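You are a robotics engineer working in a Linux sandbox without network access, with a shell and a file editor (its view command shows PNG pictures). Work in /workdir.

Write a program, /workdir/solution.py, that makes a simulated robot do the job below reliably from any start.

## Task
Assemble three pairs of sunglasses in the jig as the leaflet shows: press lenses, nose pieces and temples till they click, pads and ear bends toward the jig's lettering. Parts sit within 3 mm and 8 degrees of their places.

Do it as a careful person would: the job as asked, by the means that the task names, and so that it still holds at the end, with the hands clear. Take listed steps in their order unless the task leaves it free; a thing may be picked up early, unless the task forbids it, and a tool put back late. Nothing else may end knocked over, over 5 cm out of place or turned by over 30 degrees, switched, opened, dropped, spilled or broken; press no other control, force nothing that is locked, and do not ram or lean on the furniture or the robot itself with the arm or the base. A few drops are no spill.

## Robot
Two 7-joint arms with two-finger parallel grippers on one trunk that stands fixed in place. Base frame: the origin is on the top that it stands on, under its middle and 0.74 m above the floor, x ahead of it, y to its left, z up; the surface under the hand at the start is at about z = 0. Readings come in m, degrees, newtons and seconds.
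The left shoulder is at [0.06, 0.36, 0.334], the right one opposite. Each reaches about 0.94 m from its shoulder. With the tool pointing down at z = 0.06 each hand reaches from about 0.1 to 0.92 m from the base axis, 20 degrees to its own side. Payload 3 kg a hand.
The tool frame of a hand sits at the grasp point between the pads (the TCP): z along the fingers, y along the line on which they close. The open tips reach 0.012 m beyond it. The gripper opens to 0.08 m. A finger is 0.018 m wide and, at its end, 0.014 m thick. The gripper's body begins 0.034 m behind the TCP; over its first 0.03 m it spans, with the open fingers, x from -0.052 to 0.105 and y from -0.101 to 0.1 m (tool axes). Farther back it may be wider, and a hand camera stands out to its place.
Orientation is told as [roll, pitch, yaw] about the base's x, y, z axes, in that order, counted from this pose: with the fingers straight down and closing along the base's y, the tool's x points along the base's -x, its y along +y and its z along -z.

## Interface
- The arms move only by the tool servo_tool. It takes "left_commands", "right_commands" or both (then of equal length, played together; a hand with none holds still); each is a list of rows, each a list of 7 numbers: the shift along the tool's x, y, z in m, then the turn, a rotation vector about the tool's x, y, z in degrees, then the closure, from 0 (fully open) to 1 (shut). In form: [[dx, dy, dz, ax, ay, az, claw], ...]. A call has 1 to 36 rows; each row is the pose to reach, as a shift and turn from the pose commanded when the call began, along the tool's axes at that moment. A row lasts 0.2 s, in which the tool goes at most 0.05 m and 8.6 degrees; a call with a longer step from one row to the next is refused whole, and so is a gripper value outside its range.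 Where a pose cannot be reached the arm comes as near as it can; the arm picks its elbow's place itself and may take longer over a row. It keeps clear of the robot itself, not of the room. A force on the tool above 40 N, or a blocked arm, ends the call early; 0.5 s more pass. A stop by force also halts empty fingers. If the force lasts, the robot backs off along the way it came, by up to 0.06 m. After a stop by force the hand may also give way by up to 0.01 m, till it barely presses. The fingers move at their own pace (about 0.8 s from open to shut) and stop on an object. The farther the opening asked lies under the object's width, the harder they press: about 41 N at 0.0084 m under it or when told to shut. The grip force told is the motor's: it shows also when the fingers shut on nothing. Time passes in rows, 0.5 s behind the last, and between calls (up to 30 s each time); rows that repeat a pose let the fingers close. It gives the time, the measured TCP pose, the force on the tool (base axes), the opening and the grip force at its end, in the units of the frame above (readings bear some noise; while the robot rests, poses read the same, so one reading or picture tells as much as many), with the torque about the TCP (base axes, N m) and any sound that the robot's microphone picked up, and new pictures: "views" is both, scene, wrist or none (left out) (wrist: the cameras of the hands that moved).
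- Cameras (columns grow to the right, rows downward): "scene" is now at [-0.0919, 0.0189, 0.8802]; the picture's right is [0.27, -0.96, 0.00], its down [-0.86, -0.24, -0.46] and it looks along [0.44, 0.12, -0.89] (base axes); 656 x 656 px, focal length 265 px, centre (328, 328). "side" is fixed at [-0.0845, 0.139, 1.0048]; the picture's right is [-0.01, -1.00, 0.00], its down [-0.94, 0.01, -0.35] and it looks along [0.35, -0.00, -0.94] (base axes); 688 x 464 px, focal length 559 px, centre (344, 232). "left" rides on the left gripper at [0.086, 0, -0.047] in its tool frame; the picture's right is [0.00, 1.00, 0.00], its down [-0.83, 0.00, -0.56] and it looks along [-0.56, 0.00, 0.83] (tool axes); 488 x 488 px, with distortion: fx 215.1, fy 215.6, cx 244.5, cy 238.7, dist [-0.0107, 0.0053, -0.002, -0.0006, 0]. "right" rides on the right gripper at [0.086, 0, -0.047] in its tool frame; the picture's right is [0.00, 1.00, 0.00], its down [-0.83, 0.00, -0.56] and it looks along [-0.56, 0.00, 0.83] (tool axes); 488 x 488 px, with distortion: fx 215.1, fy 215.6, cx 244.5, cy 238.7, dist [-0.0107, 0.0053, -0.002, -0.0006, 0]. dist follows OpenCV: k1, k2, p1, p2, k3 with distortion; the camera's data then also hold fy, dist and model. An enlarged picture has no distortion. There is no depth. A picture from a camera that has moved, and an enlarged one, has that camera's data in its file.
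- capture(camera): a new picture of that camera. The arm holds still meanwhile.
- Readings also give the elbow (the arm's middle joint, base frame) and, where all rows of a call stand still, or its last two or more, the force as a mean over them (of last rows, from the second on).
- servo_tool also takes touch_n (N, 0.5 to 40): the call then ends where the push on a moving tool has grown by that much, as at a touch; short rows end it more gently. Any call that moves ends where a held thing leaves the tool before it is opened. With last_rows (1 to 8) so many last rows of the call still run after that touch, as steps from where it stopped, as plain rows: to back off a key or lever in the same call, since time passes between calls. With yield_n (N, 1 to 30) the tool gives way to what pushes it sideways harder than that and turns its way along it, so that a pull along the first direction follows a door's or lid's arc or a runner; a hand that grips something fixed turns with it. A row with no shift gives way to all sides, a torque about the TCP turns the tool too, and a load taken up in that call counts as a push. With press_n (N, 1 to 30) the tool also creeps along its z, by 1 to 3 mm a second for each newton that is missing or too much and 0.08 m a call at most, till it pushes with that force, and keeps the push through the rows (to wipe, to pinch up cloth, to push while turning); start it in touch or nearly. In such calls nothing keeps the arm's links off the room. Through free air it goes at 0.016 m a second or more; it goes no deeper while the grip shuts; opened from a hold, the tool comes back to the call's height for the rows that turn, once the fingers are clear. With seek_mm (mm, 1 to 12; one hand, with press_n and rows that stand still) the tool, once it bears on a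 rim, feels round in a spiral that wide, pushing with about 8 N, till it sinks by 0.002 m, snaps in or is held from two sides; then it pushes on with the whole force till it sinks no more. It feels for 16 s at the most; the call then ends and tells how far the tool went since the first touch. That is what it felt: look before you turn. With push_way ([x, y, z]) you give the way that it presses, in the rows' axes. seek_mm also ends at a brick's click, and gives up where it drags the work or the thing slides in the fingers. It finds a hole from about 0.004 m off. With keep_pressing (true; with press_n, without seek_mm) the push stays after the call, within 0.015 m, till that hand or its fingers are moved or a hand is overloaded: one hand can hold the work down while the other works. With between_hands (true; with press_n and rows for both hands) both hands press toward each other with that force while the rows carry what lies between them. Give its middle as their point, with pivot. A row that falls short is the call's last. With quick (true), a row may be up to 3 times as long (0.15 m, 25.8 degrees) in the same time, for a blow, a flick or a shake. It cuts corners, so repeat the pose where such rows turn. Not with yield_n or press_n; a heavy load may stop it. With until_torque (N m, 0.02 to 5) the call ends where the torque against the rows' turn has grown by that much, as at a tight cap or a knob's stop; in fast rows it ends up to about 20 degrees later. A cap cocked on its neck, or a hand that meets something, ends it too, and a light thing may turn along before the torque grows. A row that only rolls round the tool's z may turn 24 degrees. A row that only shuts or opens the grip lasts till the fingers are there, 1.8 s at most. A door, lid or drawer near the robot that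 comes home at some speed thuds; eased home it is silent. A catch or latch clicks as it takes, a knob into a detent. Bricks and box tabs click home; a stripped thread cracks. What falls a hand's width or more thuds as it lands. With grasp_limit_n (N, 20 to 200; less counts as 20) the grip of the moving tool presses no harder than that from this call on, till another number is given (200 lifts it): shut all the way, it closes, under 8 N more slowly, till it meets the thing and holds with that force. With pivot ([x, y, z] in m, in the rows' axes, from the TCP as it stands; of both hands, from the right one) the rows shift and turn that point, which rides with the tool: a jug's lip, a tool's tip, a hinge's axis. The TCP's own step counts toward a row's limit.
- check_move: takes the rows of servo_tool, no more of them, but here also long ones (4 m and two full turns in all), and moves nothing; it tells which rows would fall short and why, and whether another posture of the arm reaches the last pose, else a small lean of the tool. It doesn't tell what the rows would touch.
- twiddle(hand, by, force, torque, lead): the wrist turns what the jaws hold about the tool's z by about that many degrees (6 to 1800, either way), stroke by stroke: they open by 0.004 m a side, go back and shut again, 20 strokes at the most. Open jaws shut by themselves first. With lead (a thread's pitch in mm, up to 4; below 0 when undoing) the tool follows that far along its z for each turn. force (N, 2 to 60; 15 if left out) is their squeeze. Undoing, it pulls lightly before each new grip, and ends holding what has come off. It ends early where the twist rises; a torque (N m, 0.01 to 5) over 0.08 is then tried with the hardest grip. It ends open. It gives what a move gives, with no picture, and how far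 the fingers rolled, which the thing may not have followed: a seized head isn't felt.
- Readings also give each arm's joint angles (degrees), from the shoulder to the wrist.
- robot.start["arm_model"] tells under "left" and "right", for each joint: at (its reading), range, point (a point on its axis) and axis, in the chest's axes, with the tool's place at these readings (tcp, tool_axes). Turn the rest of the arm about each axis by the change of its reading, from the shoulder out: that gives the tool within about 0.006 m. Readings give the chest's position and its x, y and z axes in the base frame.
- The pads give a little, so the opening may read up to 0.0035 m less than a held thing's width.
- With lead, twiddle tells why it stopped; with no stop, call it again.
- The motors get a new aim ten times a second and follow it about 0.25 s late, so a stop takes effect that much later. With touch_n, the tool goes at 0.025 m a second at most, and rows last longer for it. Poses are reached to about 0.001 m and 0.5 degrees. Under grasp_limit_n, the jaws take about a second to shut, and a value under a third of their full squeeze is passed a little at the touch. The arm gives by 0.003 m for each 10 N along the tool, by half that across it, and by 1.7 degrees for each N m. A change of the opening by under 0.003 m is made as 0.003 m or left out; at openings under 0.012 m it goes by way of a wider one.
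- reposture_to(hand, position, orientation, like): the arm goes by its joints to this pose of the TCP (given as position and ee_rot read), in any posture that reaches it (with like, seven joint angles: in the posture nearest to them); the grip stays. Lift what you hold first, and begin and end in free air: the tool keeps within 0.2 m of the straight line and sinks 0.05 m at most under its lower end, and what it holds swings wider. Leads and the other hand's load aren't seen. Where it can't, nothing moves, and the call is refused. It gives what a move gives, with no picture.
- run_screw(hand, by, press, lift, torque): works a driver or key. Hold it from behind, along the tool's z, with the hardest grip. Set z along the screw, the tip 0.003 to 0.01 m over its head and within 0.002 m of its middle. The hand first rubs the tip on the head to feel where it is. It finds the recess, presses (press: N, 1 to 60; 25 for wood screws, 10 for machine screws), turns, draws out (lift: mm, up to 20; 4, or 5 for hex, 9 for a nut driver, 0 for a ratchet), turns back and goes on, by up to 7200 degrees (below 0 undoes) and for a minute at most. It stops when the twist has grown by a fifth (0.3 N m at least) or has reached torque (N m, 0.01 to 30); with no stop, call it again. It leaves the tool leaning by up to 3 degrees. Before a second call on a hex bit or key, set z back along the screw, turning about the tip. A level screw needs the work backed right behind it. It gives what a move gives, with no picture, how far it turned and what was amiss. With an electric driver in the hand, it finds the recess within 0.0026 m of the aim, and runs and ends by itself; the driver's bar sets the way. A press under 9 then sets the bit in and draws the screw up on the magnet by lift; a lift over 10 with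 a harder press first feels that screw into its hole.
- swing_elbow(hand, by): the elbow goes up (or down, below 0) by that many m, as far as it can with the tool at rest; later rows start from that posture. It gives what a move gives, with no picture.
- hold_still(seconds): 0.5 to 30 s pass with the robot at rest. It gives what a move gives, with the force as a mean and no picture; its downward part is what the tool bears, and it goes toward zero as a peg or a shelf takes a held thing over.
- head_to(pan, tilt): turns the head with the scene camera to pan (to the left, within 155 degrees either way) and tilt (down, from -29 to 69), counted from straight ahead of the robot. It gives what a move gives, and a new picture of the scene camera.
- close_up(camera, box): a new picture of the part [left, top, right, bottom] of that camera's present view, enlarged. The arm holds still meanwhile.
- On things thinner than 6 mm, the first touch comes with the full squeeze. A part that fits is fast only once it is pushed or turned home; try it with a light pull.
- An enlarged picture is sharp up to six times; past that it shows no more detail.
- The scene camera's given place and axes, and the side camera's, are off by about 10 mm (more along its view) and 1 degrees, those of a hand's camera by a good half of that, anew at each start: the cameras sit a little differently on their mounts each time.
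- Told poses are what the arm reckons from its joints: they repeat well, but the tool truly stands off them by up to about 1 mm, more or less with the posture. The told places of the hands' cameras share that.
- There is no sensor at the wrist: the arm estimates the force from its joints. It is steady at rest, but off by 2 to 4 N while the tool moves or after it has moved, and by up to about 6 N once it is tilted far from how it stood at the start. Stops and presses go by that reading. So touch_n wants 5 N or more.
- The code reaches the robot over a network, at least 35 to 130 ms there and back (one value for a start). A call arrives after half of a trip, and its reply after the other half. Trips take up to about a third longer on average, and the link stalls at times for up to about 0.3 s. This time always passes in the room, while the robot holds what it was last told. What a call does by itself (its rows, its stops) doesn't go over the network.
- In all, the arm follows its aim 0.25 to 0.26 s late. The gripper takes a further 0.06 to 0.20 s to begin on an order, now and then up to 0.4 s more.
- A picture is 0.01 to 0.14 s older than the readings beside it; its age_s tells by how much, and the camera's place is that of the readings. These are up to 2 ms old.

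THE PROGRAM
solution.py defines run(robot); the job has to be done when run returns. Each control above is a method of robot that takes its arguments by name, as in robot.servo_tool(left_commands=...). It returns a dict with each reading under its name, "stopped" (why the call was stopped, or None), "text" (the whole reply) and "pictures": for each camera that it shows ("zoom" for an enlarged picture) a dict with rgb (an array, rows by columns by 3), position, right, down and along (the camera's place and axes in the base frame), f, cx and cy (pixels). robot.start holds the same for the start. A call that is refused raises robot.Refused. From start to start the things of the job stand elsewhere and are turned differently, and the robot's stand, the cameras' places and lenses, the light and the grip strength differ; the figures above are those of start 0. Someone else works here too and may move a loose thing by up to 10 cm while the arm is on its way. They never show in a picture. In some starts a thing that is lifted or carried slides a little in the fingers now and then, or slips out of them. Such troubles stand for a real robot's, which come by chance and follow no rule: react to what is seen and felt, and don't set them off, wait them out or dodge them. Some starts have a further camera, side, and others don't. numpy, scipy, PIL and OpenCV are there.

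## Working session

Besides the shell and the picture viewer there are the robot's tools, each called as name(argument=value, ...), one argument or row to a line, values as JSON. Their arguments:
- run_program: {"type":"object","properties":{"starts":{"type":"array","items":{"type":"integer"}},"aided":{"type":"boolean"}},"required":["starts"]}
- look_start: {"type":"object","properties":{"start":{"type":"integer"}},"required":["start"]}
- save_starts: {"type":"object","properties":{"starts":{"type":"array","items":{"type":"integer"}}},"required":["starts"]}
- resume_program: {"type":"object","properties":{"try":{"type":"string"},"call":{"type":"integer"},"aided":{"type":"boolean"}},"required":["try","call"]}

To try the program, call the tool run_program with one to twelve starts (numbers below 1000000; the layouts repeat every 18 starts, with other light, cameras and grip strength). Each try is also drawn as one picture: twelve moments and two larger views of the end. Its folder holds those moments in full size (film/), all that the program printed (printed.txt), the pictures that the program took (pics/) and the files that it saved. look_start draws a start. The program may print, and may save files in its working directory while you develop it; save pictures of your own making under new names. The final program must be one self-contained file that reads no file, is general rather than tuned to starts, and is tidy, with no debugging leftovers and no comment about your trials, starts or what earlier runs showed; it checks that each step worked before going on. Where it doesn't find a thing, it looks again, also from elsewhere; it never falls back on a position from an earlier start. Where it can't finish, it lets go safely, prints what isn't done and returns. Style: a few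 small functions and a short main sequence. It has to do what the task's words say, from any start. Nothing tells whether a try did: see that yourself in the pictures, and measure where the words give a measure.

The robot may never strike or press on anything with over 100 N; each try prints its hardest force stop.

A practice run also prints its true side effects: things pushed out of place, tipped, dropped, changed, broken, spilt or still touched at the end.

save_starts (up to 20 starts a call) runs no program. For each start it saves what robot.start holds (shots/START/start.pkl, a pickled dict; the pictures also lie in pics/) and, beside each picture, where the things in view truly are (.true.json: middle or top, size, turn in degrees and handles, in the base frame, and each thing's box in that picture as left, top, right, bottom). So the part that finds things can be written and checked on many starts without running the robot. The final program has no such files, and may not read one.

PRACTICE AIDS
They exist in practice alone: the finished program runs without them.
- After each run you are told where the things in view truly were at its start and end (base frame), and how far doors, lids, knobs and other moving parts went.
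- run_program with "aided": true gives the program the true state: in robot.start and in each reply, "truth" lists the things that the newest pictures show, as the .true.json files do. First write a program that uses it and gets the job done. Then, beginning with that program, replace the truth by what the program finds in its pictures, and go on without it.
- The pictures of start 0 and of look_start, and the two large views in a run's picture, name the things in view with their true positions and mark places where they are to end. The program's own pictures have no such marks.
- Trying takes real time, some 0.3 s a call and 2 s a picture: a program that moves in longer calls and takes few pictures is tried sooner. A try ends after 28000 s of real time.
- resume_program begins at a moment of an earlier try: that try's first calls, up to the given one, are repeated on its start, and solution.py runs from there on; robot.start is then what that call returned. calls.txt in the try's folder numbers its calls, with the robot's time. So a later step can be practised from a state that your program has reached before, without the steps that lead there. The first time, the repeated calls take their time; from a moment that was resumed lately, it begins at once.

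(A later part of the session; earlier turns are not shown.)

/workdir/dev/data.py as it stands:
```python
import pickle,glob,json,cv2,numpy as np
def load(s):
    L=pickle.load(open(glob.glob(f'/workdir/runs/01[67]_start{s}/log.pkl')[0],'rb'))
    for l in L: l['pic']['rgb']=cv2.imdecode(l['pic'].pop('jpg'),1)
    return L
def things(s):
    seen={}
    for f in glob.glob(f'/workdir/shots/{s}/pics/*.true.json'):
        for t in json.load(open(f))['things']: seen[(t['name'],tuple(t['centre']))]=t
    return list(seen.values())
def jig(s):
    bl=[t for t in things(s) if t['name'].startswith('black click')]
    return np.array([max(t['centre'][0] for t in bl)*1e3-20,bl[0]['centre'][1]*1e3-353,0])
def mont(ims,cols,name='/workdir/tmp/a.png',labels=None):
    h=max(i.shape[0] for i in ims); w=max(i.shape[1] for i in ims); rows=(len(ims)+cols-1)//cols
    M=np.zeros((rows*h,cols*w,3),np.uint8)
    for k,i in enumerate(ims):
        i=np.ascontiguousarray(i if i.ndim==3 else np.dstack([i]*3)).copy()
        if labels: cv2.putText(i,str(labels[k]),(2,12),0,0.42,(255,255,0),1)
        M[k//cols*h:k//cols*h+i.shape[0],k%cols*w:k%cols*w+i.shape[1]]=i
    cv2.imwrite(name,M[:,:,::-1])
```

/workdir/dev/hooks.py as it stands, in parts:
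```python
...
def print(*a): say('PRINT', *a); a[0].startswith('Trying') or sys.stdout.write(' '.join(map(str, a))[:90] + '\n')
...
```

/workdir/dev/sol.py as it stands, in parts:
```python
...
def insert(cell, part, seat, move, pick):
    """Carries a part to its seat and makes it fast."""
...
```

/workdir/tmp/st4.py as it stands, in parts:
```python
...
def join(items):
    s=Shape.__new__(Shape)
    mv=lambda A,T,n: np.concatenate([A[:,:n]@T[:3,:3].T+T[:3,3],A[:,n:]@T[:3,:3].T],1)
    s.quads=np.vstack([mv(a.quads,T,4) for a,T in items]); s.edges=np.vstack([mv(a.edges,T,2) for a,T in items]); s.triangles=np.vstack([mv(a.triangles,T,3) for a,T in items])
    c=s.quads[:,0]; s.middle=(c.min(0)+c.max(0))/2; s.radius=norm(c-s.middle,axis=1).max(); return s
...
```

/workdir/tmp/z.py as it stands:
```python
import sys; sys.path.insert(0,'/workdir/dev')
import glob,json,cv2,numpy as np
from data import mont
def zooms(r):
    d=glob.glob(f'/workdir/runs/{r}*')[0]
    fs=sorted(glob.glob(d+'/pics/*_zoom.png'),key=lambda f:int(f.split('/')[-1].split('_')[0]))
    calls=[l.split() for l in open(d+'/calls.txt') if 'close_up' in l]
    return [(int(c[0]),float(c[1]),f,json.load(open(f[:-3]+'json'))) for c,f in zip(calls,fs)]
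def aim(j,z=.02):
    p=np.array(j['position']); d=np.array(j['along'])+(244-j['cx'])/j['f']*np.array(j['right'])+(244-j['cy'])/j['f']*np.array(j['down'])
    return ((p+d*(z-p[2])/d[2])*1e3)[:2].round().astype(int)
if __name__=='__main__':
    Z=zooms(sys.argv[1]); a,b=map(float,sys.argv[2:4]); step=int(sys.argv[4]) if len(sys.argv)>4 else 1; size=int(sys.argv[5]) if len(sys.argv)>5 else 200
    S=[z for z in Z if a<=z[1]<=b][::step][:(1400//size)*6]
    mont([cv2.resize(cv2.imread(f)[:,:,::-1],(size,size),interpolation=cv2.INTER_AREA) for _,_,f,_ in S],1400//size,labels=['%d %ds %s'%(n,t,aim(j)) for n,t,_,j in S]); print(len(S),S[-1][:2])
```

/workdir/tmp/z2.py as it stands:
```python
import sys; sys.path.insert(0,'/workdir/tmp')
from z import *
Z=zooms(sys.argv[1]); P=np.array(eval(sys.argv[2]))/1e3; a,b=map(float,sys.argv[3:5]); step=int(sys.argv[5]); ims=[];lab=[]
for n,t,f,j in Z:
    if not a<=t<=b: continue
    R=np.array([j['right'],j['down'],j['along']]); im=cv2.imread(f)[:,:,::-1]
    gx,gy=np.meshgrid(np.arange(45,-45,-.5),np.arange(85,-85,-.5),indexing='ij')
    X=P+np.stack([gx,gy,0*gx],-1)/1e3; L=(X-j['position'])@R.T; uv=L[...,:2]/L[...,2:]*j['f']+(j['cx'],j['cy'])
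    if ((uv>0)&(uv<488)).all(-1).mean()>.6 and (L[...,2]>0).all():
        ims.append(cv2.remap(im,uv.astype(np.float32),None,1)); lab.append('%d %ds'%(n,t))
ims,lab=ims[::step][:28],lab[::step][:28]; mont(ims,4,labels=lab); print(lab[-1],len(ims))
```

run_program(
  starts=[140,141,142,143,144,146,147,148,149,150],
)

```text
start 140: the program ran to its end; ended at 1709 s after 932 calls; force stops 2, the hardest at 40 N; side effects: none; picture: runs/053_start140/film.png
truly, at the start (base frame, m): black sunglass front middle [0.433, -0.018, 0.019], turned 105.0 degrees; red sunglass front middle [0.2, 0.215, 0.009], turned 160.0 degrees; cream sunglass front middle [0.301, 0.077, 0.024], turned 37.0 degrees; square green lens middle [0.296, -0.147, 0.024], turned -93.0 degrees; black click-in temple middle [0.385, 0.373, 0.078], turned -180.0 degrees; square green lens middle [0.295, -0.215, 0.024], turned -96.0 degrees; black click-in temple middle [0.345, 0.373, 0.078], turned -180.0 degrees; nose piece middle [0.309, 0.03, 0.018], turned -163.0 degrees; round brown lens middle [0.437, -0.14, 0.024], turned -90.0 degrees; red click-in temple middle [0.305, 0.373, 0.078], turned -180.0 degrees; round brown lens middle [0.437, -0.212, 0.024], turned -90.0 degrees; red click-in temple middle [0.265, 0.373, 0.078], turned -180.0 degrees; nose piece middle [0.247, -0.335, 0.005], turned 128.0 degrees; oval blue lens middle [0.364, -0.144, 0.024], turned -93.0 degrees; cream click-in temple middle [0.465, 0.373, 0.078], turned -180.0 degrees; oval blue lens middle [0.366, -0.219, 0.024], turned -84.0 degrees
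truly, at the end (base frame, m): black sunglass front middle [0.437, 0.02, 0.019], turned -90.0 degrees; red sunglass front middle [0.365, 0.02, 0.019], turned -90.0 degrees; cream sunglass front middle [0.293, 0.02, 0.019], turned -90.0 degrees; square green lens middle [0.437, -0.013, 0.016], turned -90.0 degrees; black click-in temple middle [0.43, 0.087, 0.091], turned -90.0 degrees; square green lens middle [0.437, 0.053, 0.016], turned -89.0 degrees; black click-in temple middle [0.431, -0.046, 0.091], turned -90.0 degrees; nose piece middle [0.44, 0.02, 0.024], turned -90.0 degrees; round brown lens middle [0.365, 0.053, 0.016], turned -164.0 degrees; red click-in temple middle [0.358, 0.086, 0.091], turned -90.0 degrees; round brown lens middle [0.365, -0.013, 0.016], turned -88.0 degrees; red click-in temple middle [0.359, -0.047, 0.091], turned -90.0 degrees; nose piece middle [0.296, 0.02, 0.024], turned -89.0 degrees; oval blue lens middle [0.293, -0.013, 0.016], turned -90.0 degrees; cream click-in temple middle [0.287, 0.086, 0.091], turned -91.0 degrees; oval blue lens middle [0.293, 0.053, 0.016], turned -90.0 degrees
Trying again: the fingers missed a cream front.
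Trying again: a green lens slipped out of the fingers.
All parts are on their seats.

start 141: the program ran to its end; ended at 1555 s after 833 calls; force stops 1, the hardest at 40 N; side effects: none; picture: runs/053_start141/film.png
truly, at the start (base frame, m): black sunglass front middle [0.277, 0.151, 0.019], turned 145.0 degrees; red sunglass front middle [0.369, 0.305, 0.024], turned 117.0 degrees; cream sunglass front middle [0.221, 0.301, 0.006], turned 98.0 degrees; square green lens middle [0.291, -0.036, 0.024], turned -86.0 degrees; black click-in temple middle [0.385, 0.473, 0.078], turned 180.0 degrees; square green lens middle [0.289, -0.145, 0.017], turned -92.0 degrees; black click-in temple middle [0.345, 0.473, 0.078], turned 180.0 degrees; nose piece middle [0.506, 0.026, 0.005], turned 99.0 degrees; round brown lens middle [0.428, -0.046, 0.024], turned -93.0 degrees; red click-in temple middle [0.305, 0.473, 0.078], turned 180.0 degrees; round brown lens middle [0.43, -0.114, 0.024], turned -87.0 degrees; red click-in temple middle [0.265, 0.473, 0.078], turned 180.0 degrees; nose piece middle [0.228, -0.257, 0.005], turned -175.0 degrees; oval blue lens middle [0.369, -0.036, 0.024], turned -92.0 degrees; cream click-in temple middle [0.465, 0.473, 0.078], turned 180.0 degrees; oval blue lens middle [0.366, -0.116, 0.024], turned -92.0 degrees
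truly, at the end (base frame, m): black sunglass front middle [0.437, 0.12, 0.019], turned -90.0 degrees; red sunglass front middle [0.365, 0.12, 0.019], turned -90.0 degrees; cream sunglass front middle [0.293, 0.12, 0.019], turned -90.0 degrees; square green lens middle [0.437, 0.087, 0.016], turned -90.0 degrees; black click-in temple middle [0.431, 0.186, 0.091], turned -90.0 degrees; square green lens middle [0.437, 0.153, 0.016], turned -90.0 degrees; black click-in temple middle [0.431, 0.053, 0.091], turned -91.0 degrees; nose piece middle [0.44, 0.119, 0.024], turned -89.0 degrees; round brown lens middle [0.365, 0.087, 0.016], turned -115.0 degrees; red click-in temple middle [0.359, 0.187, 0.091], turned -92.0 degrees; round brown lens middle [0.365, 0.153, 0.016], turned -106.0 degrees; red click-in temple middle [0.359, 0.054, 0.091], turned -89.0 degrees; nose piece middle [0.296, 0.12, 0.024], turned -90.0 degrees; oval blue lens middle [0.293, 0.153, 0.016], turned -91.0 degrees; cream click-in temple middle [0.287, 0.186, 0.091], turned -90.0 degrees; oval blue lens middle [0.293, 0.087, 0.016], turned -88.0 degrees
All parts are on their seats.

start 142: the program ran to its end; ended at 2244 s after 1202 calls; force stops 3, the hardest at 44 N; side effects: none; picture: runs/053_start142/film.png
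truly, at the start (base frame, m): black sunglass front middle [0.332, -0.044, 0.022], turned 141.0 degrees; red sunglass front middle [0.43, 0.212, 0.024], turned -161.0 degrees; cream sunglass front middle [0.476, 0.063, 0.017], turned -53.0 degrees; square green lens middle [0.293, -0.19, 0.024], turned -90.0 degrees; black click-in temple middle [0.385, 0.323, 0.078], turned -180.0 degrees; square green lens middle [0.289, -0.267, 0.024], turned -87.0 degrees; black click-in temple middle [0.345, 0.323, 0.078], turned -180.0 degrees; nose piece middle [0.265, -0.344, 0.011], turned -91.0 degrees; round brown lens middle [0.428, -0.186, 0.024], turned -85.0 degrees; red click-in temple middle [0.305, 0.323, 0.078], turned -180.0 degrees; round brown lens middle [0.437, -0.262, 0.024], turned -90.0 degrees; red click-in temple middle [0.265, 0.323, 0.078], turned -180.0 degrees; nose piece middle [0.569, -0.282, 0.005], turned -135.0 degrees; oval blue lens middle [0.365, -0.19, 0.024], turned -90.0 degrees; cream click-in temple middle [0.465, 0.323, 0.078], turned -180.0 degrees; oval blue lens middle [0.374, -0.253, 0.023], turned -75.0 degrees
truly, at the end (base frame, m): black sunglass front middle [0.437, -0.03, 0.019], turned -90.0 degrees; red sunglass front middle [0.365, -0.03, 0.019], turned -90.0 degrees; cream sunglass front middle [0.293, -0.03, 0.019], turned -90.0 degrees; square green lens middle [0.437, -0.063, 0.016], turned -90.0 degrees; black click-in temple middle [0.431, 0.037, 0.091], turned -90.0 degrees; square green lens middle [0.437, 0.003, 0.016], turned -90.0 degrees; black click-in temple middle [0.431, -0.096, 0.091], turned -90.0 degrees; nose piece middle [0.296, -0.03, 0.024], turned -90.0 degrees; round brown lens middle [0.365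, -0.063, 0.016], turned -105.0 degrees; red click-in temple middle [0.359, 0.036, 0.091], turned -90.0 degrees; round brown lens middle [0.365, 0.003, 0.016], turned -107.0 degrees; red click-in temple middle [0.358, -0.097, 0.091], turned -90.0 degrees; nose piece middle [0.44, -0.03, 0.024], turned -90.0 degrees; oval blue lens middle [0.293, -0.063, 0.016], turned -90.0 degrees; cream click-in temple middle [0.287, 0.037, 0.091], turned -90.0 degrees; oval blue lens middle [0.293, 0.003, 0.016], turned -90.0 degrees
Trying again: a black front is no longer where it was.
Trying again: the fingers missed a blue lens.
Trying again: a blue lens is no longer where it was.
Trying again: the fingers missed a nose piece.
Trying again: a nose piece did not click.
All parts are on their seats.

start 143: the program ran to its end; ended at 1907 s after 1040 calls; force stops 4, the hardest at 43 N; side effects: none; picture: runs/053_start143/film.png
truly, at the start (base frame, m): black sunglass front middle [0.233, -0.089, 0.014], turned 3.0 degrees; red sunglass front middle [0.375, 0.114, 0.024], turned 160.0 degrees; cream sunglass front middle [0.273, 0.362, 0.006], turned -178.0 degrees; square green lens middle [0.293, -0.24, 0.024], turned -90.0 degrees; black click-in temple middle [0.385, 0.273, 0.078], turned -180.0 degrees; square green lens middle [0.291, -0.325, 0.023], turned -89.0 degrees; black click-in temple middle [0.345, 0.273, 0.078], turned -180.0 degrees; nose piece middle [0.362, -0.104, 0.018], turned 82.0 degrees; round brown lens middle [0.437, -0.24, 0.024], turned -90.0 degrees; red click-in temple middle [0.305, 0.273, 0.078], turned -180.0 degrees; round brown lens middle [0.43, -0.308, 0.024], turned -90.0 degrees; red click-in temple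 middle [0.265, 0.273, 0.078], turned -180.0 degrees; nose piece middle [0.507, -0.22, 0.005], turned -19.0 degrees; oval blue lens middle [0.362, -0.237, 0.024], turned -91.0 degrees; cream click-in temple middle [0.465, 0.273, 0.078], turned -180.0 degrees; oval blue lens middle [0.364, -0.307, 0.024], turned -93.0 degrees
truly, at the end (base frame, m): black sunglass front middle [0.437, -0.08, 0.019], turned -90.0 degrees; red sunglass front middle [0.365, -0.08, 0.019], turned -90.0 degrees; cream sunglass front middle [0.293, -0.08, 0.019], turned -90.0 degrees; square green lens middle [0.437, -0.113, 0.016], turned -89.0 degrees; black click-in temple middle [0.43, -0.013, 0.091], turned -91.0 degrees; square green lens middle [0.437, -0.047, 0.016], turned 90.0 degrees; black click-in temple middle [0.43, -0.146, 0.091], turned -91.0 degrees; nose piece middle [0.296, -0.08, 0.024], turned -90.0 degrees; round brown lens middle [0.365, -0.113, 0.016], turned -90.0 degrees; red click-in temple middle [0.359, -0.014, 0.091], turned -91.0 degrees; round brown lens middle [0.365, -0.047, 0.016], turned -112.0 degrees; red click-in temple middle [0.358, -0.147, 0.091], turned -91.0 degrees; nose piece middle [0.368, -0.08, 0.024], turned -94.0 degrees; oval blue lens middle [0.293, -0.047, 0.016], turned -90.0 degrees; cream click-in temple middle [0.287, -0.014, 0.091], turned -90.0 degrees; oval blue lens middle [0.293, -0.113, 0.016], turned -90.0 degrees
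Trying again: a nose piece did not click.
All parts are on their seats.

start 144: the program ran to its end; ended at 1790 s after 953 calls; force stops 0; side effects: none; picture: runs/053_start144/film.png
truly, at the start (base frame, m): black sunglass front middle [0.489, 0.165, 0.011], turned 92.0 degrees; red sunglass front middle [0.39, 0.154, 0.022], turned -84.0 degrees; cream sunglass front middle [0.385, -0.006, 0.019], turned -36.0 degrees; square green lens middle [0.292, -0.149, 0.024], turned -89.0 degrees; black click-in temple middle [0.385, 0.373, 0.078], turned 180.0 degrees; square green lens middle [0.293, -0.212, 0.024], turned -90.0 degrees; black click-in temple middle [0.345, 0.373, 0.078], turned 180.0 degrees; nose piece middle [0.151, 0.03, 0.005], turned -77.0 degrees; round brown lens middle [0.437, -0.14, 0.024], turned -90.0 degrees; red click-in temple middle [0.305, 0.373, 0.078], turned 180.0 degrees; round brown lens middle [0.429, -0.205, 0.024], turned -87.0 degrees; red click-in temple middle [0.265, 0.373, 0.078], turned 180.0 degrees; nose piece middle [0.192, 0.089, 0.005], turned 111.0 degrees; oval blue lens middle [0.365, -0.14, 0.024], turned -90.0 degrees; cream click-in temple middle [0.465, 0.373, 0.078], turned 180.0 degrees; oval blue lens middle [0.364, -0.225, 0.023], turned -93.0 degrees
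truly, at the end (base frame, m): black sunglass front middle [0.437, 0.02, 0.019], turned -90.0 degrees; red sunglass front middle [0.365, 0.02, 0.019], turned -90.0 degrees; cream sunglass front middle [0.293, 0.02, 0.019], turned -90.0 degrees; square green lens middle [0.437, -0.013, 0.016], turned -90.0 degrees; black click-in temple middle [0.385, 0.373, 0.078], turned 180.0 degrees; square green lens middle [0.431, -0.013, 0.02], turned -89.0 degrees; black click-in temple middle [0.345, 0.373, 0.078], turned 180.0 degrees; nose piece middle [0.151, 0.03, 0.005], turned -77.0 degrees; round brown lens middle [0.365, 0.053, 0.016], turned -131.0 degrees; red click-in temple middle [0.305, 0.373, 0.078], turned 180.0 degrees; round brown lens middle [0.365, -0.013, 0.016], turned -107.0 degrees; red click-in temple middle [0.265, 0.373, 0.078], turned 180.0 degrees; nose piece middle [0.192, 0.089, 0.005], turned 111.0 degrees; oval blue lens middle [0.293, -0.013, 0.016], turned -90.0 degrees; cream click-in temple middle [0.465, 0.373, 0.078], turned 180.0 degrees; oval blue lens middle [0.293, 0.053, 0.016], turned -91.0 degrees
Trying again: a green lens slipped out of the fingers.
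Trying again: the left arm found no way.
Trying again: the left arm found no way.
Trying again: a green lens was not found.
Trying again: the left arm found no way.
Trying again: the left arm found no way.
Trying again: a green lens was not found.
Trying again: a green lens was not found.
Trying again: a green lens was not found.
Stopped: gave up on a green lens.
Not done: green lens of the black pair, nose piece of the cream pair, nose piece of the red pair, nose piece of the black pair, cream temple of the cream pair, cream temple of the cream pair, red temple of the red pair, red temple of the red pair, black temple of the black pair, black temple of the black pair

start 146: the program ran to its end; ended at 1991 s after 1046 calls; force stops 2, the hardest at 40 N; side effects: none; picture: runs/053_start146/film.png
truly, at the start (base frame, m): black sunglass front middle [0.552, 0.309, 0.006], turned 143.0 degrees; red sunglass front middle [0.319, 0.097, 0.02], turned -82.0 degrees; cream sunglass front middle [0.436, 0.148, 0.024], turned -96.0 degrees; square green lens middle [0.298, -0.237, 0.024], turned -82.0 degrees; black click-in temple middle [0.385, 0.273, 0.078], turned -180.0 degrees; square green lens middle [0.293, -0.312, 0.024], turned -90.0 degrees; black click-in temple middle [0.345, 0.273, 0.078], turned -180.0 degrees; nose piece middle [0.3, -0.168, 0.013], turned -48.0 degrees; round brown lens middle [0.43, -0.247, 0.024], turned -84.0 degrees; red click-in temple middle [0.305, 0.273, 0.078], turned -180.0 degrees; round brown lens middle [0.434, -0.313, 0.024], turned -87.0 degrees; red click-in temple middle [0.265, 0.273, 0.078], turned -180.0 degrees; nose piece middle [0.281, -0.393, 0.014], turned 112.0 degrees; oval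 blue lens middle [0.365, -0.24, 0.024], turned -90.0 degrees; cream click-in temple middle [0.465, 0.273, 0.078], turned -180.0 degrees; oval blue lens middle [0.361, -0.314, 0.024], turned -90.0 degrees
truly, at the end (base frame, m): black sunglass front middle [0.437, -0.08, 0.019], turned -90.0 degrees; red sunglass front middle [0.365, -0.08, 0.019], turned -90.0 degrees; cream sunglass front middle [0.293, -0.08, 0.019], turned -90.0 degrees; square green lens middle [0.437, -0.047, 0.016], turned -90.0 degrees; black click-in temple middle [0.431, -0.013, 0.091], turned -91.0 degrees; square green lens middle [0.437, -0.113, 0.016], turned -90.0 degrees; black click-in temple middle [0.43, -0.146, 0.091], turned -90.0 degrees; nose piece middle [0.44, -0.08, 0.024], turned -91.0 degrees; round brown lens middle [0.365, -0.113, 0.016], turned -128.0 degrees; red click-in temple middle [0.359, -0.013, 0.091], turned -91.0 degrees; round brown lens middle [0.365, -0.047, 0.016], turned -87.0 degrees; red click-in temple middle [0.358, -0.146, 0.091], turned -90.0 degrees; nose piece middle [0.295, -0.08, 0.024], turned -89.0 degrees; oval blue lens middle [0.293, -0.047, 0.016], turned -90.0 degrees; cream click-in temple middle [0.286, -0.013, 0.091], turned -90.0 degrees; oval blue lens middle [0.293, -0.113, 0.016], turned -91.0 degrees
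Trying again: the fingers missed a nose piece.
Trying again: the fingers missed a nose piece.
Trying again: a green lens slipped out of the fingers.
Trying again: the fingers missed a green lens.
Trying again: a green lens cannot be moved from where it lies.
Trying again: a black front has left its nest.
Trying again: a black front does not lie on its seat.
All parts are on their seats.

start 147: the program ran to its end; ended at 1516 s after 839 calls; force stops 2, the hardest at 40 N; side effects: none; picture: runs/053_start147/film.png
truly, at the start (base frame, m): black sunglass front middle [0.26, 0.025, 0.012], turned -180.0 degrees; red sunglass front middle [0.28, -0.064, 0.019], turned -165.0 degrees; cream sunglass front middle [0.177, 0.204, 0.006], turned 105.0 degrees; square green lens middle [0.293, -0.24, 0.024], turned -90.0 degrees; black click-in temple middle [0.385, 0.273, 0.078], turned 180.0 degrees; square green lens middle [0.293, -0.312, 0.024], turned -90.0 degrees; black click-in temple middle [0.345, 0.273, 0.078], turned 180.0 degrees; nose piece middle [0.163, -0.165, 0.005], turned -71.0 degrees; round brown lens middle [0.437, -0.24, 0.024], turned -90.0 degrees; red click-in temple middle [0.305, 0.273, 0.078], turned 180.0 degrees; round brown lens middle [0.433, -0.319, 0.024], turned -89.0 degrees; red click-in temple middle [0.265, 0.273, 0.078], turned 180.0 degrees; nose piece middle [0.501, -0.193, 0.005], turned 49.0 degrees; oval blue lens middle [0.365, -0.24, 0.024], turned -90.0 degrees; cream click-in temple middle [0.465, 0.273, 0.078], turned 180.0 degrees; oval blue lens middle [0.36, -0.316, 0.024], turned -93.0 degrees
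truly, at the end (base frame, m): black sunglass front middle [0.437, -0.08, 0.019], turned -90.0 degrees; red sunglass front middle [0.365, -0.08, 0.019], turned -90.0 degrees; cream sunglass front middle [0.293, -0.08, 0.019], turned -90.0 degrees; square green lens middle [0.437, -0.113, 0.016], turned -90.0 degrees; black click-in temple middle [0.431, -0.014, 0.091], turned -90.0 degrees; square green lens middle [0.437, -0.047, 0.016], turned -90.0 degrees; black click-in temple middle [0.431, -0.147, 0.091], turned -90.0 degrees; nose piece middle [0.44, -0.08, 0.024], turned -90.0 degrees; round brown lens middle [0.365, -0.047, 0.016], turned -171.0 degrees; red click-in temple middle [0.359, -0.014, 0.091], turned -89.0 degrees; round brown lens middle [0.365, -0.113, 0.016], turned -119.0 degrees; red click-in temple middle [0.359, -0.147, 0.091], turned -90.0 degrees; nose piece middle [0.368, -0.08, 0.024], turned -89.0 degrees; oval blue lens middle [0.293, -0.113, 0.016], turned -91.0 degrees; cream click-in temple middle [0.287, -0.014, 0.091], turned -90.0 degrees; oval blue lens middle [0.293, -0.047, 0.016], turned -91.0 degrees
Trying again: a nose piece is no longer where it was.
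All parts are on their seats.

start 148: the program ran to its end; ended at 2216 s after 1182 calls; force stops 2, the hardest at 50 N; side effects: none; picture: runs/053_start148/film.png
truly, at the start (base frame, m): black sunglass front middle [0.187, 0.215, 0.006], turned 31.0 degrees; red sunglass front middle [0.246, 0.101, 0.016], turned -162.0 degrees; cream sunglass front middle [0.444, -0.028, 0.019], turned 4.0 degrees; square green lens middle [0.297, -0.134, 0.024], turned -90.0 degrees; black click-in temple middle [0.385, 0.373, 0.078], turned -180.0 degrees; square green lens middle [0.289, -0.215, 0.024], turned -92.0 degrees; black click-in temple middle [0.345, 0.373, 0.078], turned -180.0 degrees; nose piece middle [0.319, -0.273, 0.011], turned -121.0 degrees; round brown lens middle [0.437, -0.14, 0.024], turned -90.0 degrees; red click-in temple middle [0.305, 0.373, 0.078], turned -180.0 degrees; round brown lens middle [0.437, -0.212, 0.024], turned -90.0 degrees; red click-in temple middle [0.265, 0.373, 0.078], turned -180.0 degrees; nose piece middle [0.4, 0.051, 0.013], turned 179.0 degrees; oval blue lens middle [0.365, -0.14, 0.024], turned -90.0 degrees; cream click-in temple middle [0.465, 0.373, 0.078], turned -180.0 degrees; oval blue lens middle [0.365, -0.21, 0.024], turned -91.0 degrees
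truly, at the end (base frame, m): black sunglass front middle [0.437, 0.02, 0.019], turned -90.0 degrees; red sunglass front middle [0.365, 0.02, 0.019], turned -90.0 degrees; cream sunglass front middle [0.293, 0.02, 0.019], turned -90.0 degrees; square green lens middle [0.437, 0.053, 0.016], turned -90.0 degrees; black click-in temple middle [0.43, 0.087, 0.091], turned -92.0 degrees; square green lens middle [0.437, -0.013, 0.016], turned -91.0 degrees; black click-in temple middle [0.43, -0.046, 0.091], turned -90.0 degrees; nose piece middle [0.296, 0.019, 0.024], turned -87.0 degrees; round brown lens middle [0.365, 0.053, 0.016], turned -171.0 degrees; red click-in temple middle [0.358, -0.046, 0.091], turned -90.0 degrees; round brown lens middle [0.365, -0.013, 0.016], turned -93.0 degrees; red click-in temple middle [0.359, 0.087, 0.091], turned -90.0 degrees; nose piece middle [0.368, 0.02, 0.024], turned -90.0 degrees; oval blue lens middle [0.293, 0.053, 0.016], turned -90.0 degrees; cream click-in temple middle [0.287, 0.086, 0.091], turned -90.0 degrees; oval blue lens middle [0.293, -0.013, 0.016], turned -91.0 degrees
Trying again: the fingers missed a nose piece.
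Trying again: a nose piece slipped out of the fingers.
Trying again: a nose piece did not click.
Trying again: a red temple slipped out of the fingers.
Trying again: a red temple does not go down.
Trying again: the left arm found no way.
All parts are on their seats.

start 149: the program ran to its end; ended at 4856 s after 2401 calls; force stops 1, the hardest at 40 N; side effects: none; picture: runs/053_start149/film.png
truly, at the start (base frame, m): black sunglass front middle [0.123, -0.06, 0.006], turned -93.0 degrees; red sunglass front middle [0.241, -0.028, 0.023], turned -153.0 degrees; cream sunglass front middle [0.364, 0.159, 0.024], turned -164.0 degrees; square green lens middle [0.24, -0.246, 0.024], turned -84.0 degrees; black click-in temple middle [0.335, 0.273, 0.078], turned -180.0 degrees; square green lens middle [0.238, -0.339, 0.016], turned -87.0 degrees; black click-in temple middle [0.295, 0.273, 0.078], turned -180.0 degrees; nose piece middle [0.275, -0.445, 0.005], turned 23.0 degrees; round brown lens middle [0.387, -0.24, 0.024], turned -90.0 degrees; red click-in temple middle [0.255, 0.273, 0.078], turned -180.0 degrees; round brown lens middle [0.387, -0.305, 0.024], turned -89.0 degrees; red click-in temple middle [0.215, 0.273, 0.078], turned -180.0 degrees; nose piece middle [0.359, -0.486, 0.005], turned -6.0 degrees; oval blue lens middle [0.314, -0.243, 0.024], turned -90.0 degrees; cream click-in temple middle [0.415, 0.273, 0.078], turned -180.0 degrees; oval blue lens middle [0.315, -0.312, 0.024], turned -90.0 degrees
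truly, at the end (base frame, m): black sunglass front middle [0.387, -0.08, 0.019], turned -90.0 degrees; red sunglass front middle [0.315, -0.08, 0.019], turned -90.0 degrees; cream sunglass front middle [0.243, -0.08, 0.019], turned -90.0 degrees; square green lens middle [0.387, -0.047, 0.016], turned -90.0 degrees; black click-in temple middle [0.335, 0.273, 0.078], turned -180.0 degrees; square green lens middle [0.387, -0.113, 0.016], turned -90.0 degrees; black click-in temple middle [0.468, 0.341, 0.004], turned 45.0 degrees; nose piece middle [0.246, -0.08, 0.024], turned -88.0 degrees; round brown lens middle [0.315, -0.047, 0.016], turned -170.0 degrees; red click-in temple middle [0.112, -0.06, 0.004], turned 131.0 degrees; round brown lens middle [0.315, -0.113, 0.016], turned -105.0 degrees; red click-in temple middle [0.147, 0.141, 0.004], turned -4.0 degrees; nose piece middle [0.318, -0.08, 0.024], turned -90.0 degrees; oval blue lens middle [0.243, -0.113, 0.016], turned -90.0 degrees; cream click-in temple middle [0.415, 0.273, 0.078], turned -180.0 degrees; oval blue lens middle [0.243, -0.047, 0.016], turned -90.0 degrees
Trying again: a green lens slipped out of the fingers.
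Trying again: the fingers missed a green lens.
Trying again: a green lens is no longer where it was.
Trying again: the fingers missed a nose piece.
Trying again: a nose piece is no longer where it was.
Trying again: a nose piece cannot be moved from where it lies.
Trying again: a nose piece cannot be moved from where it lies.
Trying again: a nose piece cannot be moved from where it lies.
Trying again: the left arm found no way.
Trying again: the left arm found no way.
Trying again: a nose piece cannot be moved from where it lies.
Trying again: a nose piece cannot be moved from where it lies.
Trying again: a nose piece cannot be moved from where it lies.
Trying again: a nose piece cannot be moved from where it lies.
Trying again: a nose piece cannot be moved from where it lies.
Trying again: a nose piece cannot be moved from where it lies.
Trying again: a nose piece cannot be moved from where it lies.
Trying again: a nose piece cannot be moved from where it lies.
Trying again: a nose piece cannot be moved from where it lies.
Trying again: a nose piece cannot be moved from where it lies.
Trying again: a nose piece cannot be moved from where it lies.
Trying again: a nose piece cannot be moved from where it lies.
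Trying again: the left arm found no way.
Trying again: the left arm found no way.
Trying again: a nose piece cannot be moved from where it lies.
Trying again: a nose piece cannot be moved from where it lies.
Trying again: a nose piece cannot be moved from where it lies.
Trying again: a nose piece cannot be moved from where it lies.
Trying again: a nose piece cannot be moved from where it lies.
Trying again: a nose piece cannot be moved from where it lies.
Trying again: a nose piece cannot be moved from where it lies.
Trying again: a nose piece cannot be moved from where it lies.
Trying again: a nose piece cannot be moved from where it lies.
Trying again: a nose piece cannot be moved from where it lies.
Trying again: a nose piece cannot be moved from where it lies.
Trying again: a nose piece cannot be moved from where it lies.
Trying again: a nose piece cannot be moved from where it lies.
Stopped: gave up on a nose piece.
Not done: nose piece of the black pair, cream temple of the cream pair, cream temple of the cream pair, red temple of the red pair, red temple of the red pair, black temple of the black pair, black temple of the black pair

start 150: the program ran to its end; ended at 3021 s after 1572 calls; force stops 8, the hardest at 48 N; side effects: none; picture: runs/053_start150/film.png
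truly, at the start (base frame, m): black sunglass front middle [0.165, 0.566, 0.006], turned -93.0 degrees; red sunglass front middle [0.359, 0.328, 0.024], turned -47.0 degrees; cream sunglass front middle [0.323, 0.147, 0.019], turned -33.0 degrees; square green lens middle [0.239, 0.015, 0.024], turned -86.0 degrees; black click-in temple middle [0.335, 0.523, 0.078], turned -180.0 degrees; square green lens middle [0.245, -0.053, 0.024], turned -92.0 degrees; black click-in temple middle [0.295, 0.523, 0.078], turned -180.0 degrees; nose piece middle [0.493, -0.152, 0.005], turned 148.0 degrees; round brown lens middle [0.387, 0.01, 0.024], turned -90.0 degrees; red click-in temple middle [0.255, 0.523, 0.078], turned -180.0 degrees; round brown lens middle [0.387, -0.062, 0.024], turned -90.0 degrees; red click-in temple middle [0.215, 0.523, 0.078], turned -180.0 degrees; nose piece middle [0.183, 0.141, 0.007], turned 66.0 degrees; oval blue lens middle [0.315, 0.01, 0.024], turned -90.0 degrees; cream click-in temple middle [0.415, 0.523, 0.078], turned -180.0 degrees; oval blue lens middle [0.315, -0.062, 0.024], turned -90.0 degrees
truly, at the end (base frame, m): black sunglass front middle [0.387, 0.17, 0.019], turned -90.0 degrees; red sunglass front middle [0.315, 0.17, 0.019], turned -90.0 degrees; cream sunglass front middle [0.243, 0.17, 0.019], turned -90.0 degrees; square green lens middle [0.387, 0.203, 0.016], turned -90.0 degrees; black click-in temple middle [0.335, 0.523, 0.078], turned -180.0 degrees; square green lens middle [0.387, 0.137, 0.016], turned -90.0 degrees; black click-in temple middle [0.295, 0.523, 0.078], turned -180.0 degrees; nose piece middle [0.246, 0.17, 0.024], turned -89.0 degrees; round brown lens middle [0.315, 0.203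, 0.016], turned -115.0 degrees; red click-in temple middle [0.255, 0.523, 0.078], turned -180.0 degrees; round brown lens middle [0.315, 0.137, 0.016], turned -151.0 degrees; red click-in temple middle [0.215, 0.523, 0.078], turned -180.0 degrees; nose piece middle [0.389, 0.17, 0.024], turned -90.0 degrees; oval blue lens middle [0.243, 0.137, 0.016], turned 91.0 degrees; cream click-in temple middle [0.415, 0.523, 0.078], turned -180.0 degrees; oval blue lens middle [0.243, 0.203, 0.016], turned -91.0 degrees
Trying again: a nose piece slipped out of the fingers.
Trying again: a nose piece does not lie on its seat.
Trying again: a nose piece did not click.
Trying again: a nose piece slipped out of the fingers.
Trying again: a nose piece did not click.
Trying again: a nose piece is no longer where it was.
Trying again: a nose piece was not found.
Trying again: a nose piece was not found.
Trying again: the left arm found no way.
Trying again: the left arm found no way.
Trying again: the left arm found no way.
Trying again: the left arm found no way.
Trying again: a nose piece was not found.
Stopped: gave up on a nose piece.
Not done: nose piece of the red pair, cream temple of the cream pair, cream temple of the cream pair, red temple of the red pair, red temple of the red pair, black temple of the black pair, black temple of the black pair
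```

```bash
cd /workdir; python - <<'E'
import sys; sys.path.insert(0,'/workdir/tmp')
from z import *
for r,a,b,s in (('053_start149',1200,2700,5),('053_start150',1100,2300,4),('053_start144',850,1400,4)):
    Z=zooms(r); print(r,len(Z),' '.join('%d:%d(%d,%d)'%(n,t,*aim(j)) for n,t,f,j in [z for z in Z if a<z[1]<b][::s]))
E
python tmp/z.py 053_start149 1250 2100 2 200; cp tmp/a.png tmp/b.png
```

```text
053_start149 713 576:1209(149,-141) 618:1290(387,-87) 631:1306(236,-81) 656:1353(200,-61) 693:1425(351,-455) 727:1488(450,-217) 752:1544(425,-257) 762:1564(382,-79) 772:1584(295,-79) 784:1612(425,-411) 797:1637(274,-411) 808:1658(316,-15) 821:1690(425,189) 844:1759(10,-407) 859:1787(297,336) 876:1819(174,356) 888:1852(175,355) 923:1929(380,-81) 934:1942(174,361) 961:1998(120,-421) 972:2018(420,-278) 982:2040(232,-148) 995:2063(294,-147) 1006:2086(400,-131) 1017:2112(233,-11) 1028:2133(375,-11) 1039:2154(271,181) 1049:2170(568,323) 1063:2197(275,468) 1088:2255(297,308) 1117:2312(175,355) 1209:2527(376,-80) 1220:2541(86,-416) 1231:2559(385,-279) 1241:2577(233,-144) 1255:2605(372,-79) 1267:2628(235,32) 1279:2650(383,3) 1289:2671(236,325) 1302:2690(530,-423)
053_start150 387 592:1111(152,26) 620:1170(347,78) 637:1203(353,90) 646:1221(353,93) 661:1245(335,201) 682:1282(393,165) 702:1317(385,167) 746:1400(390,161) 764:1432(227,95) 773:1449(44,85) 799:1525(61,70) 823:1597(306,166) 838:1619(455,-162) 866:1675(150,-15) 894:1728(384,167) 934:1790(323,167) 945:1805(20,124) 954:1820(220,70) 962:1834(227,101) 970:1852(221,214) 981:1875(390,66) 994:1899(381,94) 1008:1930(363,237) 1031:1979(391,-84) 1043:2003(384,-219) 1057:2030(471,-23) 1078:2067(518,-227) 1090:2085(385,179) 1119:2146(140,-87) 1157:2220(147,66) 1172:2246(473,142)
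053_start144 277 444:857(291,-221) 463:903(413,-4) 472:932(326,111) 481:945(621,-187) 492:960(172,-186) 501:973(171,266) 512:987(170,-333) 526:1012(47,263) 537:1030(472,552) 552:1087(198,-372) 563:1102(348,-228) 571:1111(498,-79) 581:1142(347,79) 589:1152(495,228) 599:1167(653,372) 611:1183(198,514) 624:1204(69,-370) 646:1246(72,220) 659:1264(457,-363) 668:1274(158,-64) 679:1291(460,-20) 688:1333(302,81) 696:1341(452,230) 704:1348(605,380) 716:1365(149,523) 732:1390(22,-361)
42 (923, 1929.4)
```

View /workdir/tmp/b.png

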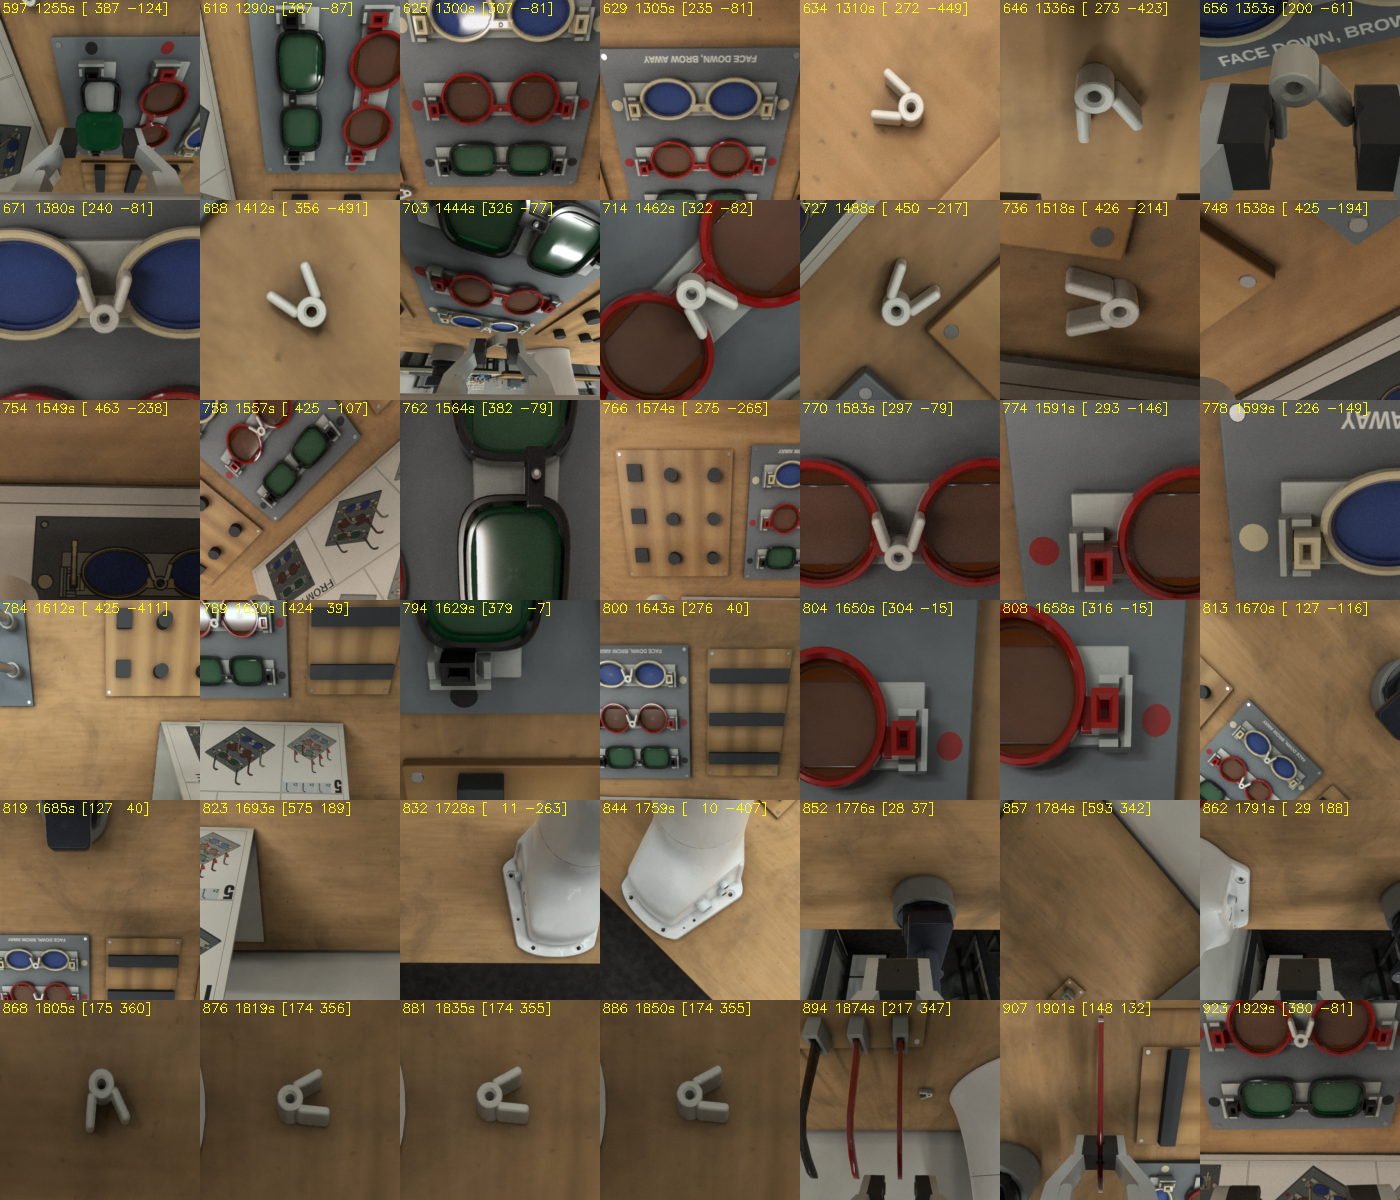

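```bash
cd /workdir && python tmp/z.py 053_start150 1100 1830 2 200; cp tmp/a.png tmp/b.png; python tmp/z2.py 053_start144 "(437,20,16)" 850 1790 1
```

```text
36 (958, 1827.1)
891 1681s 24
```

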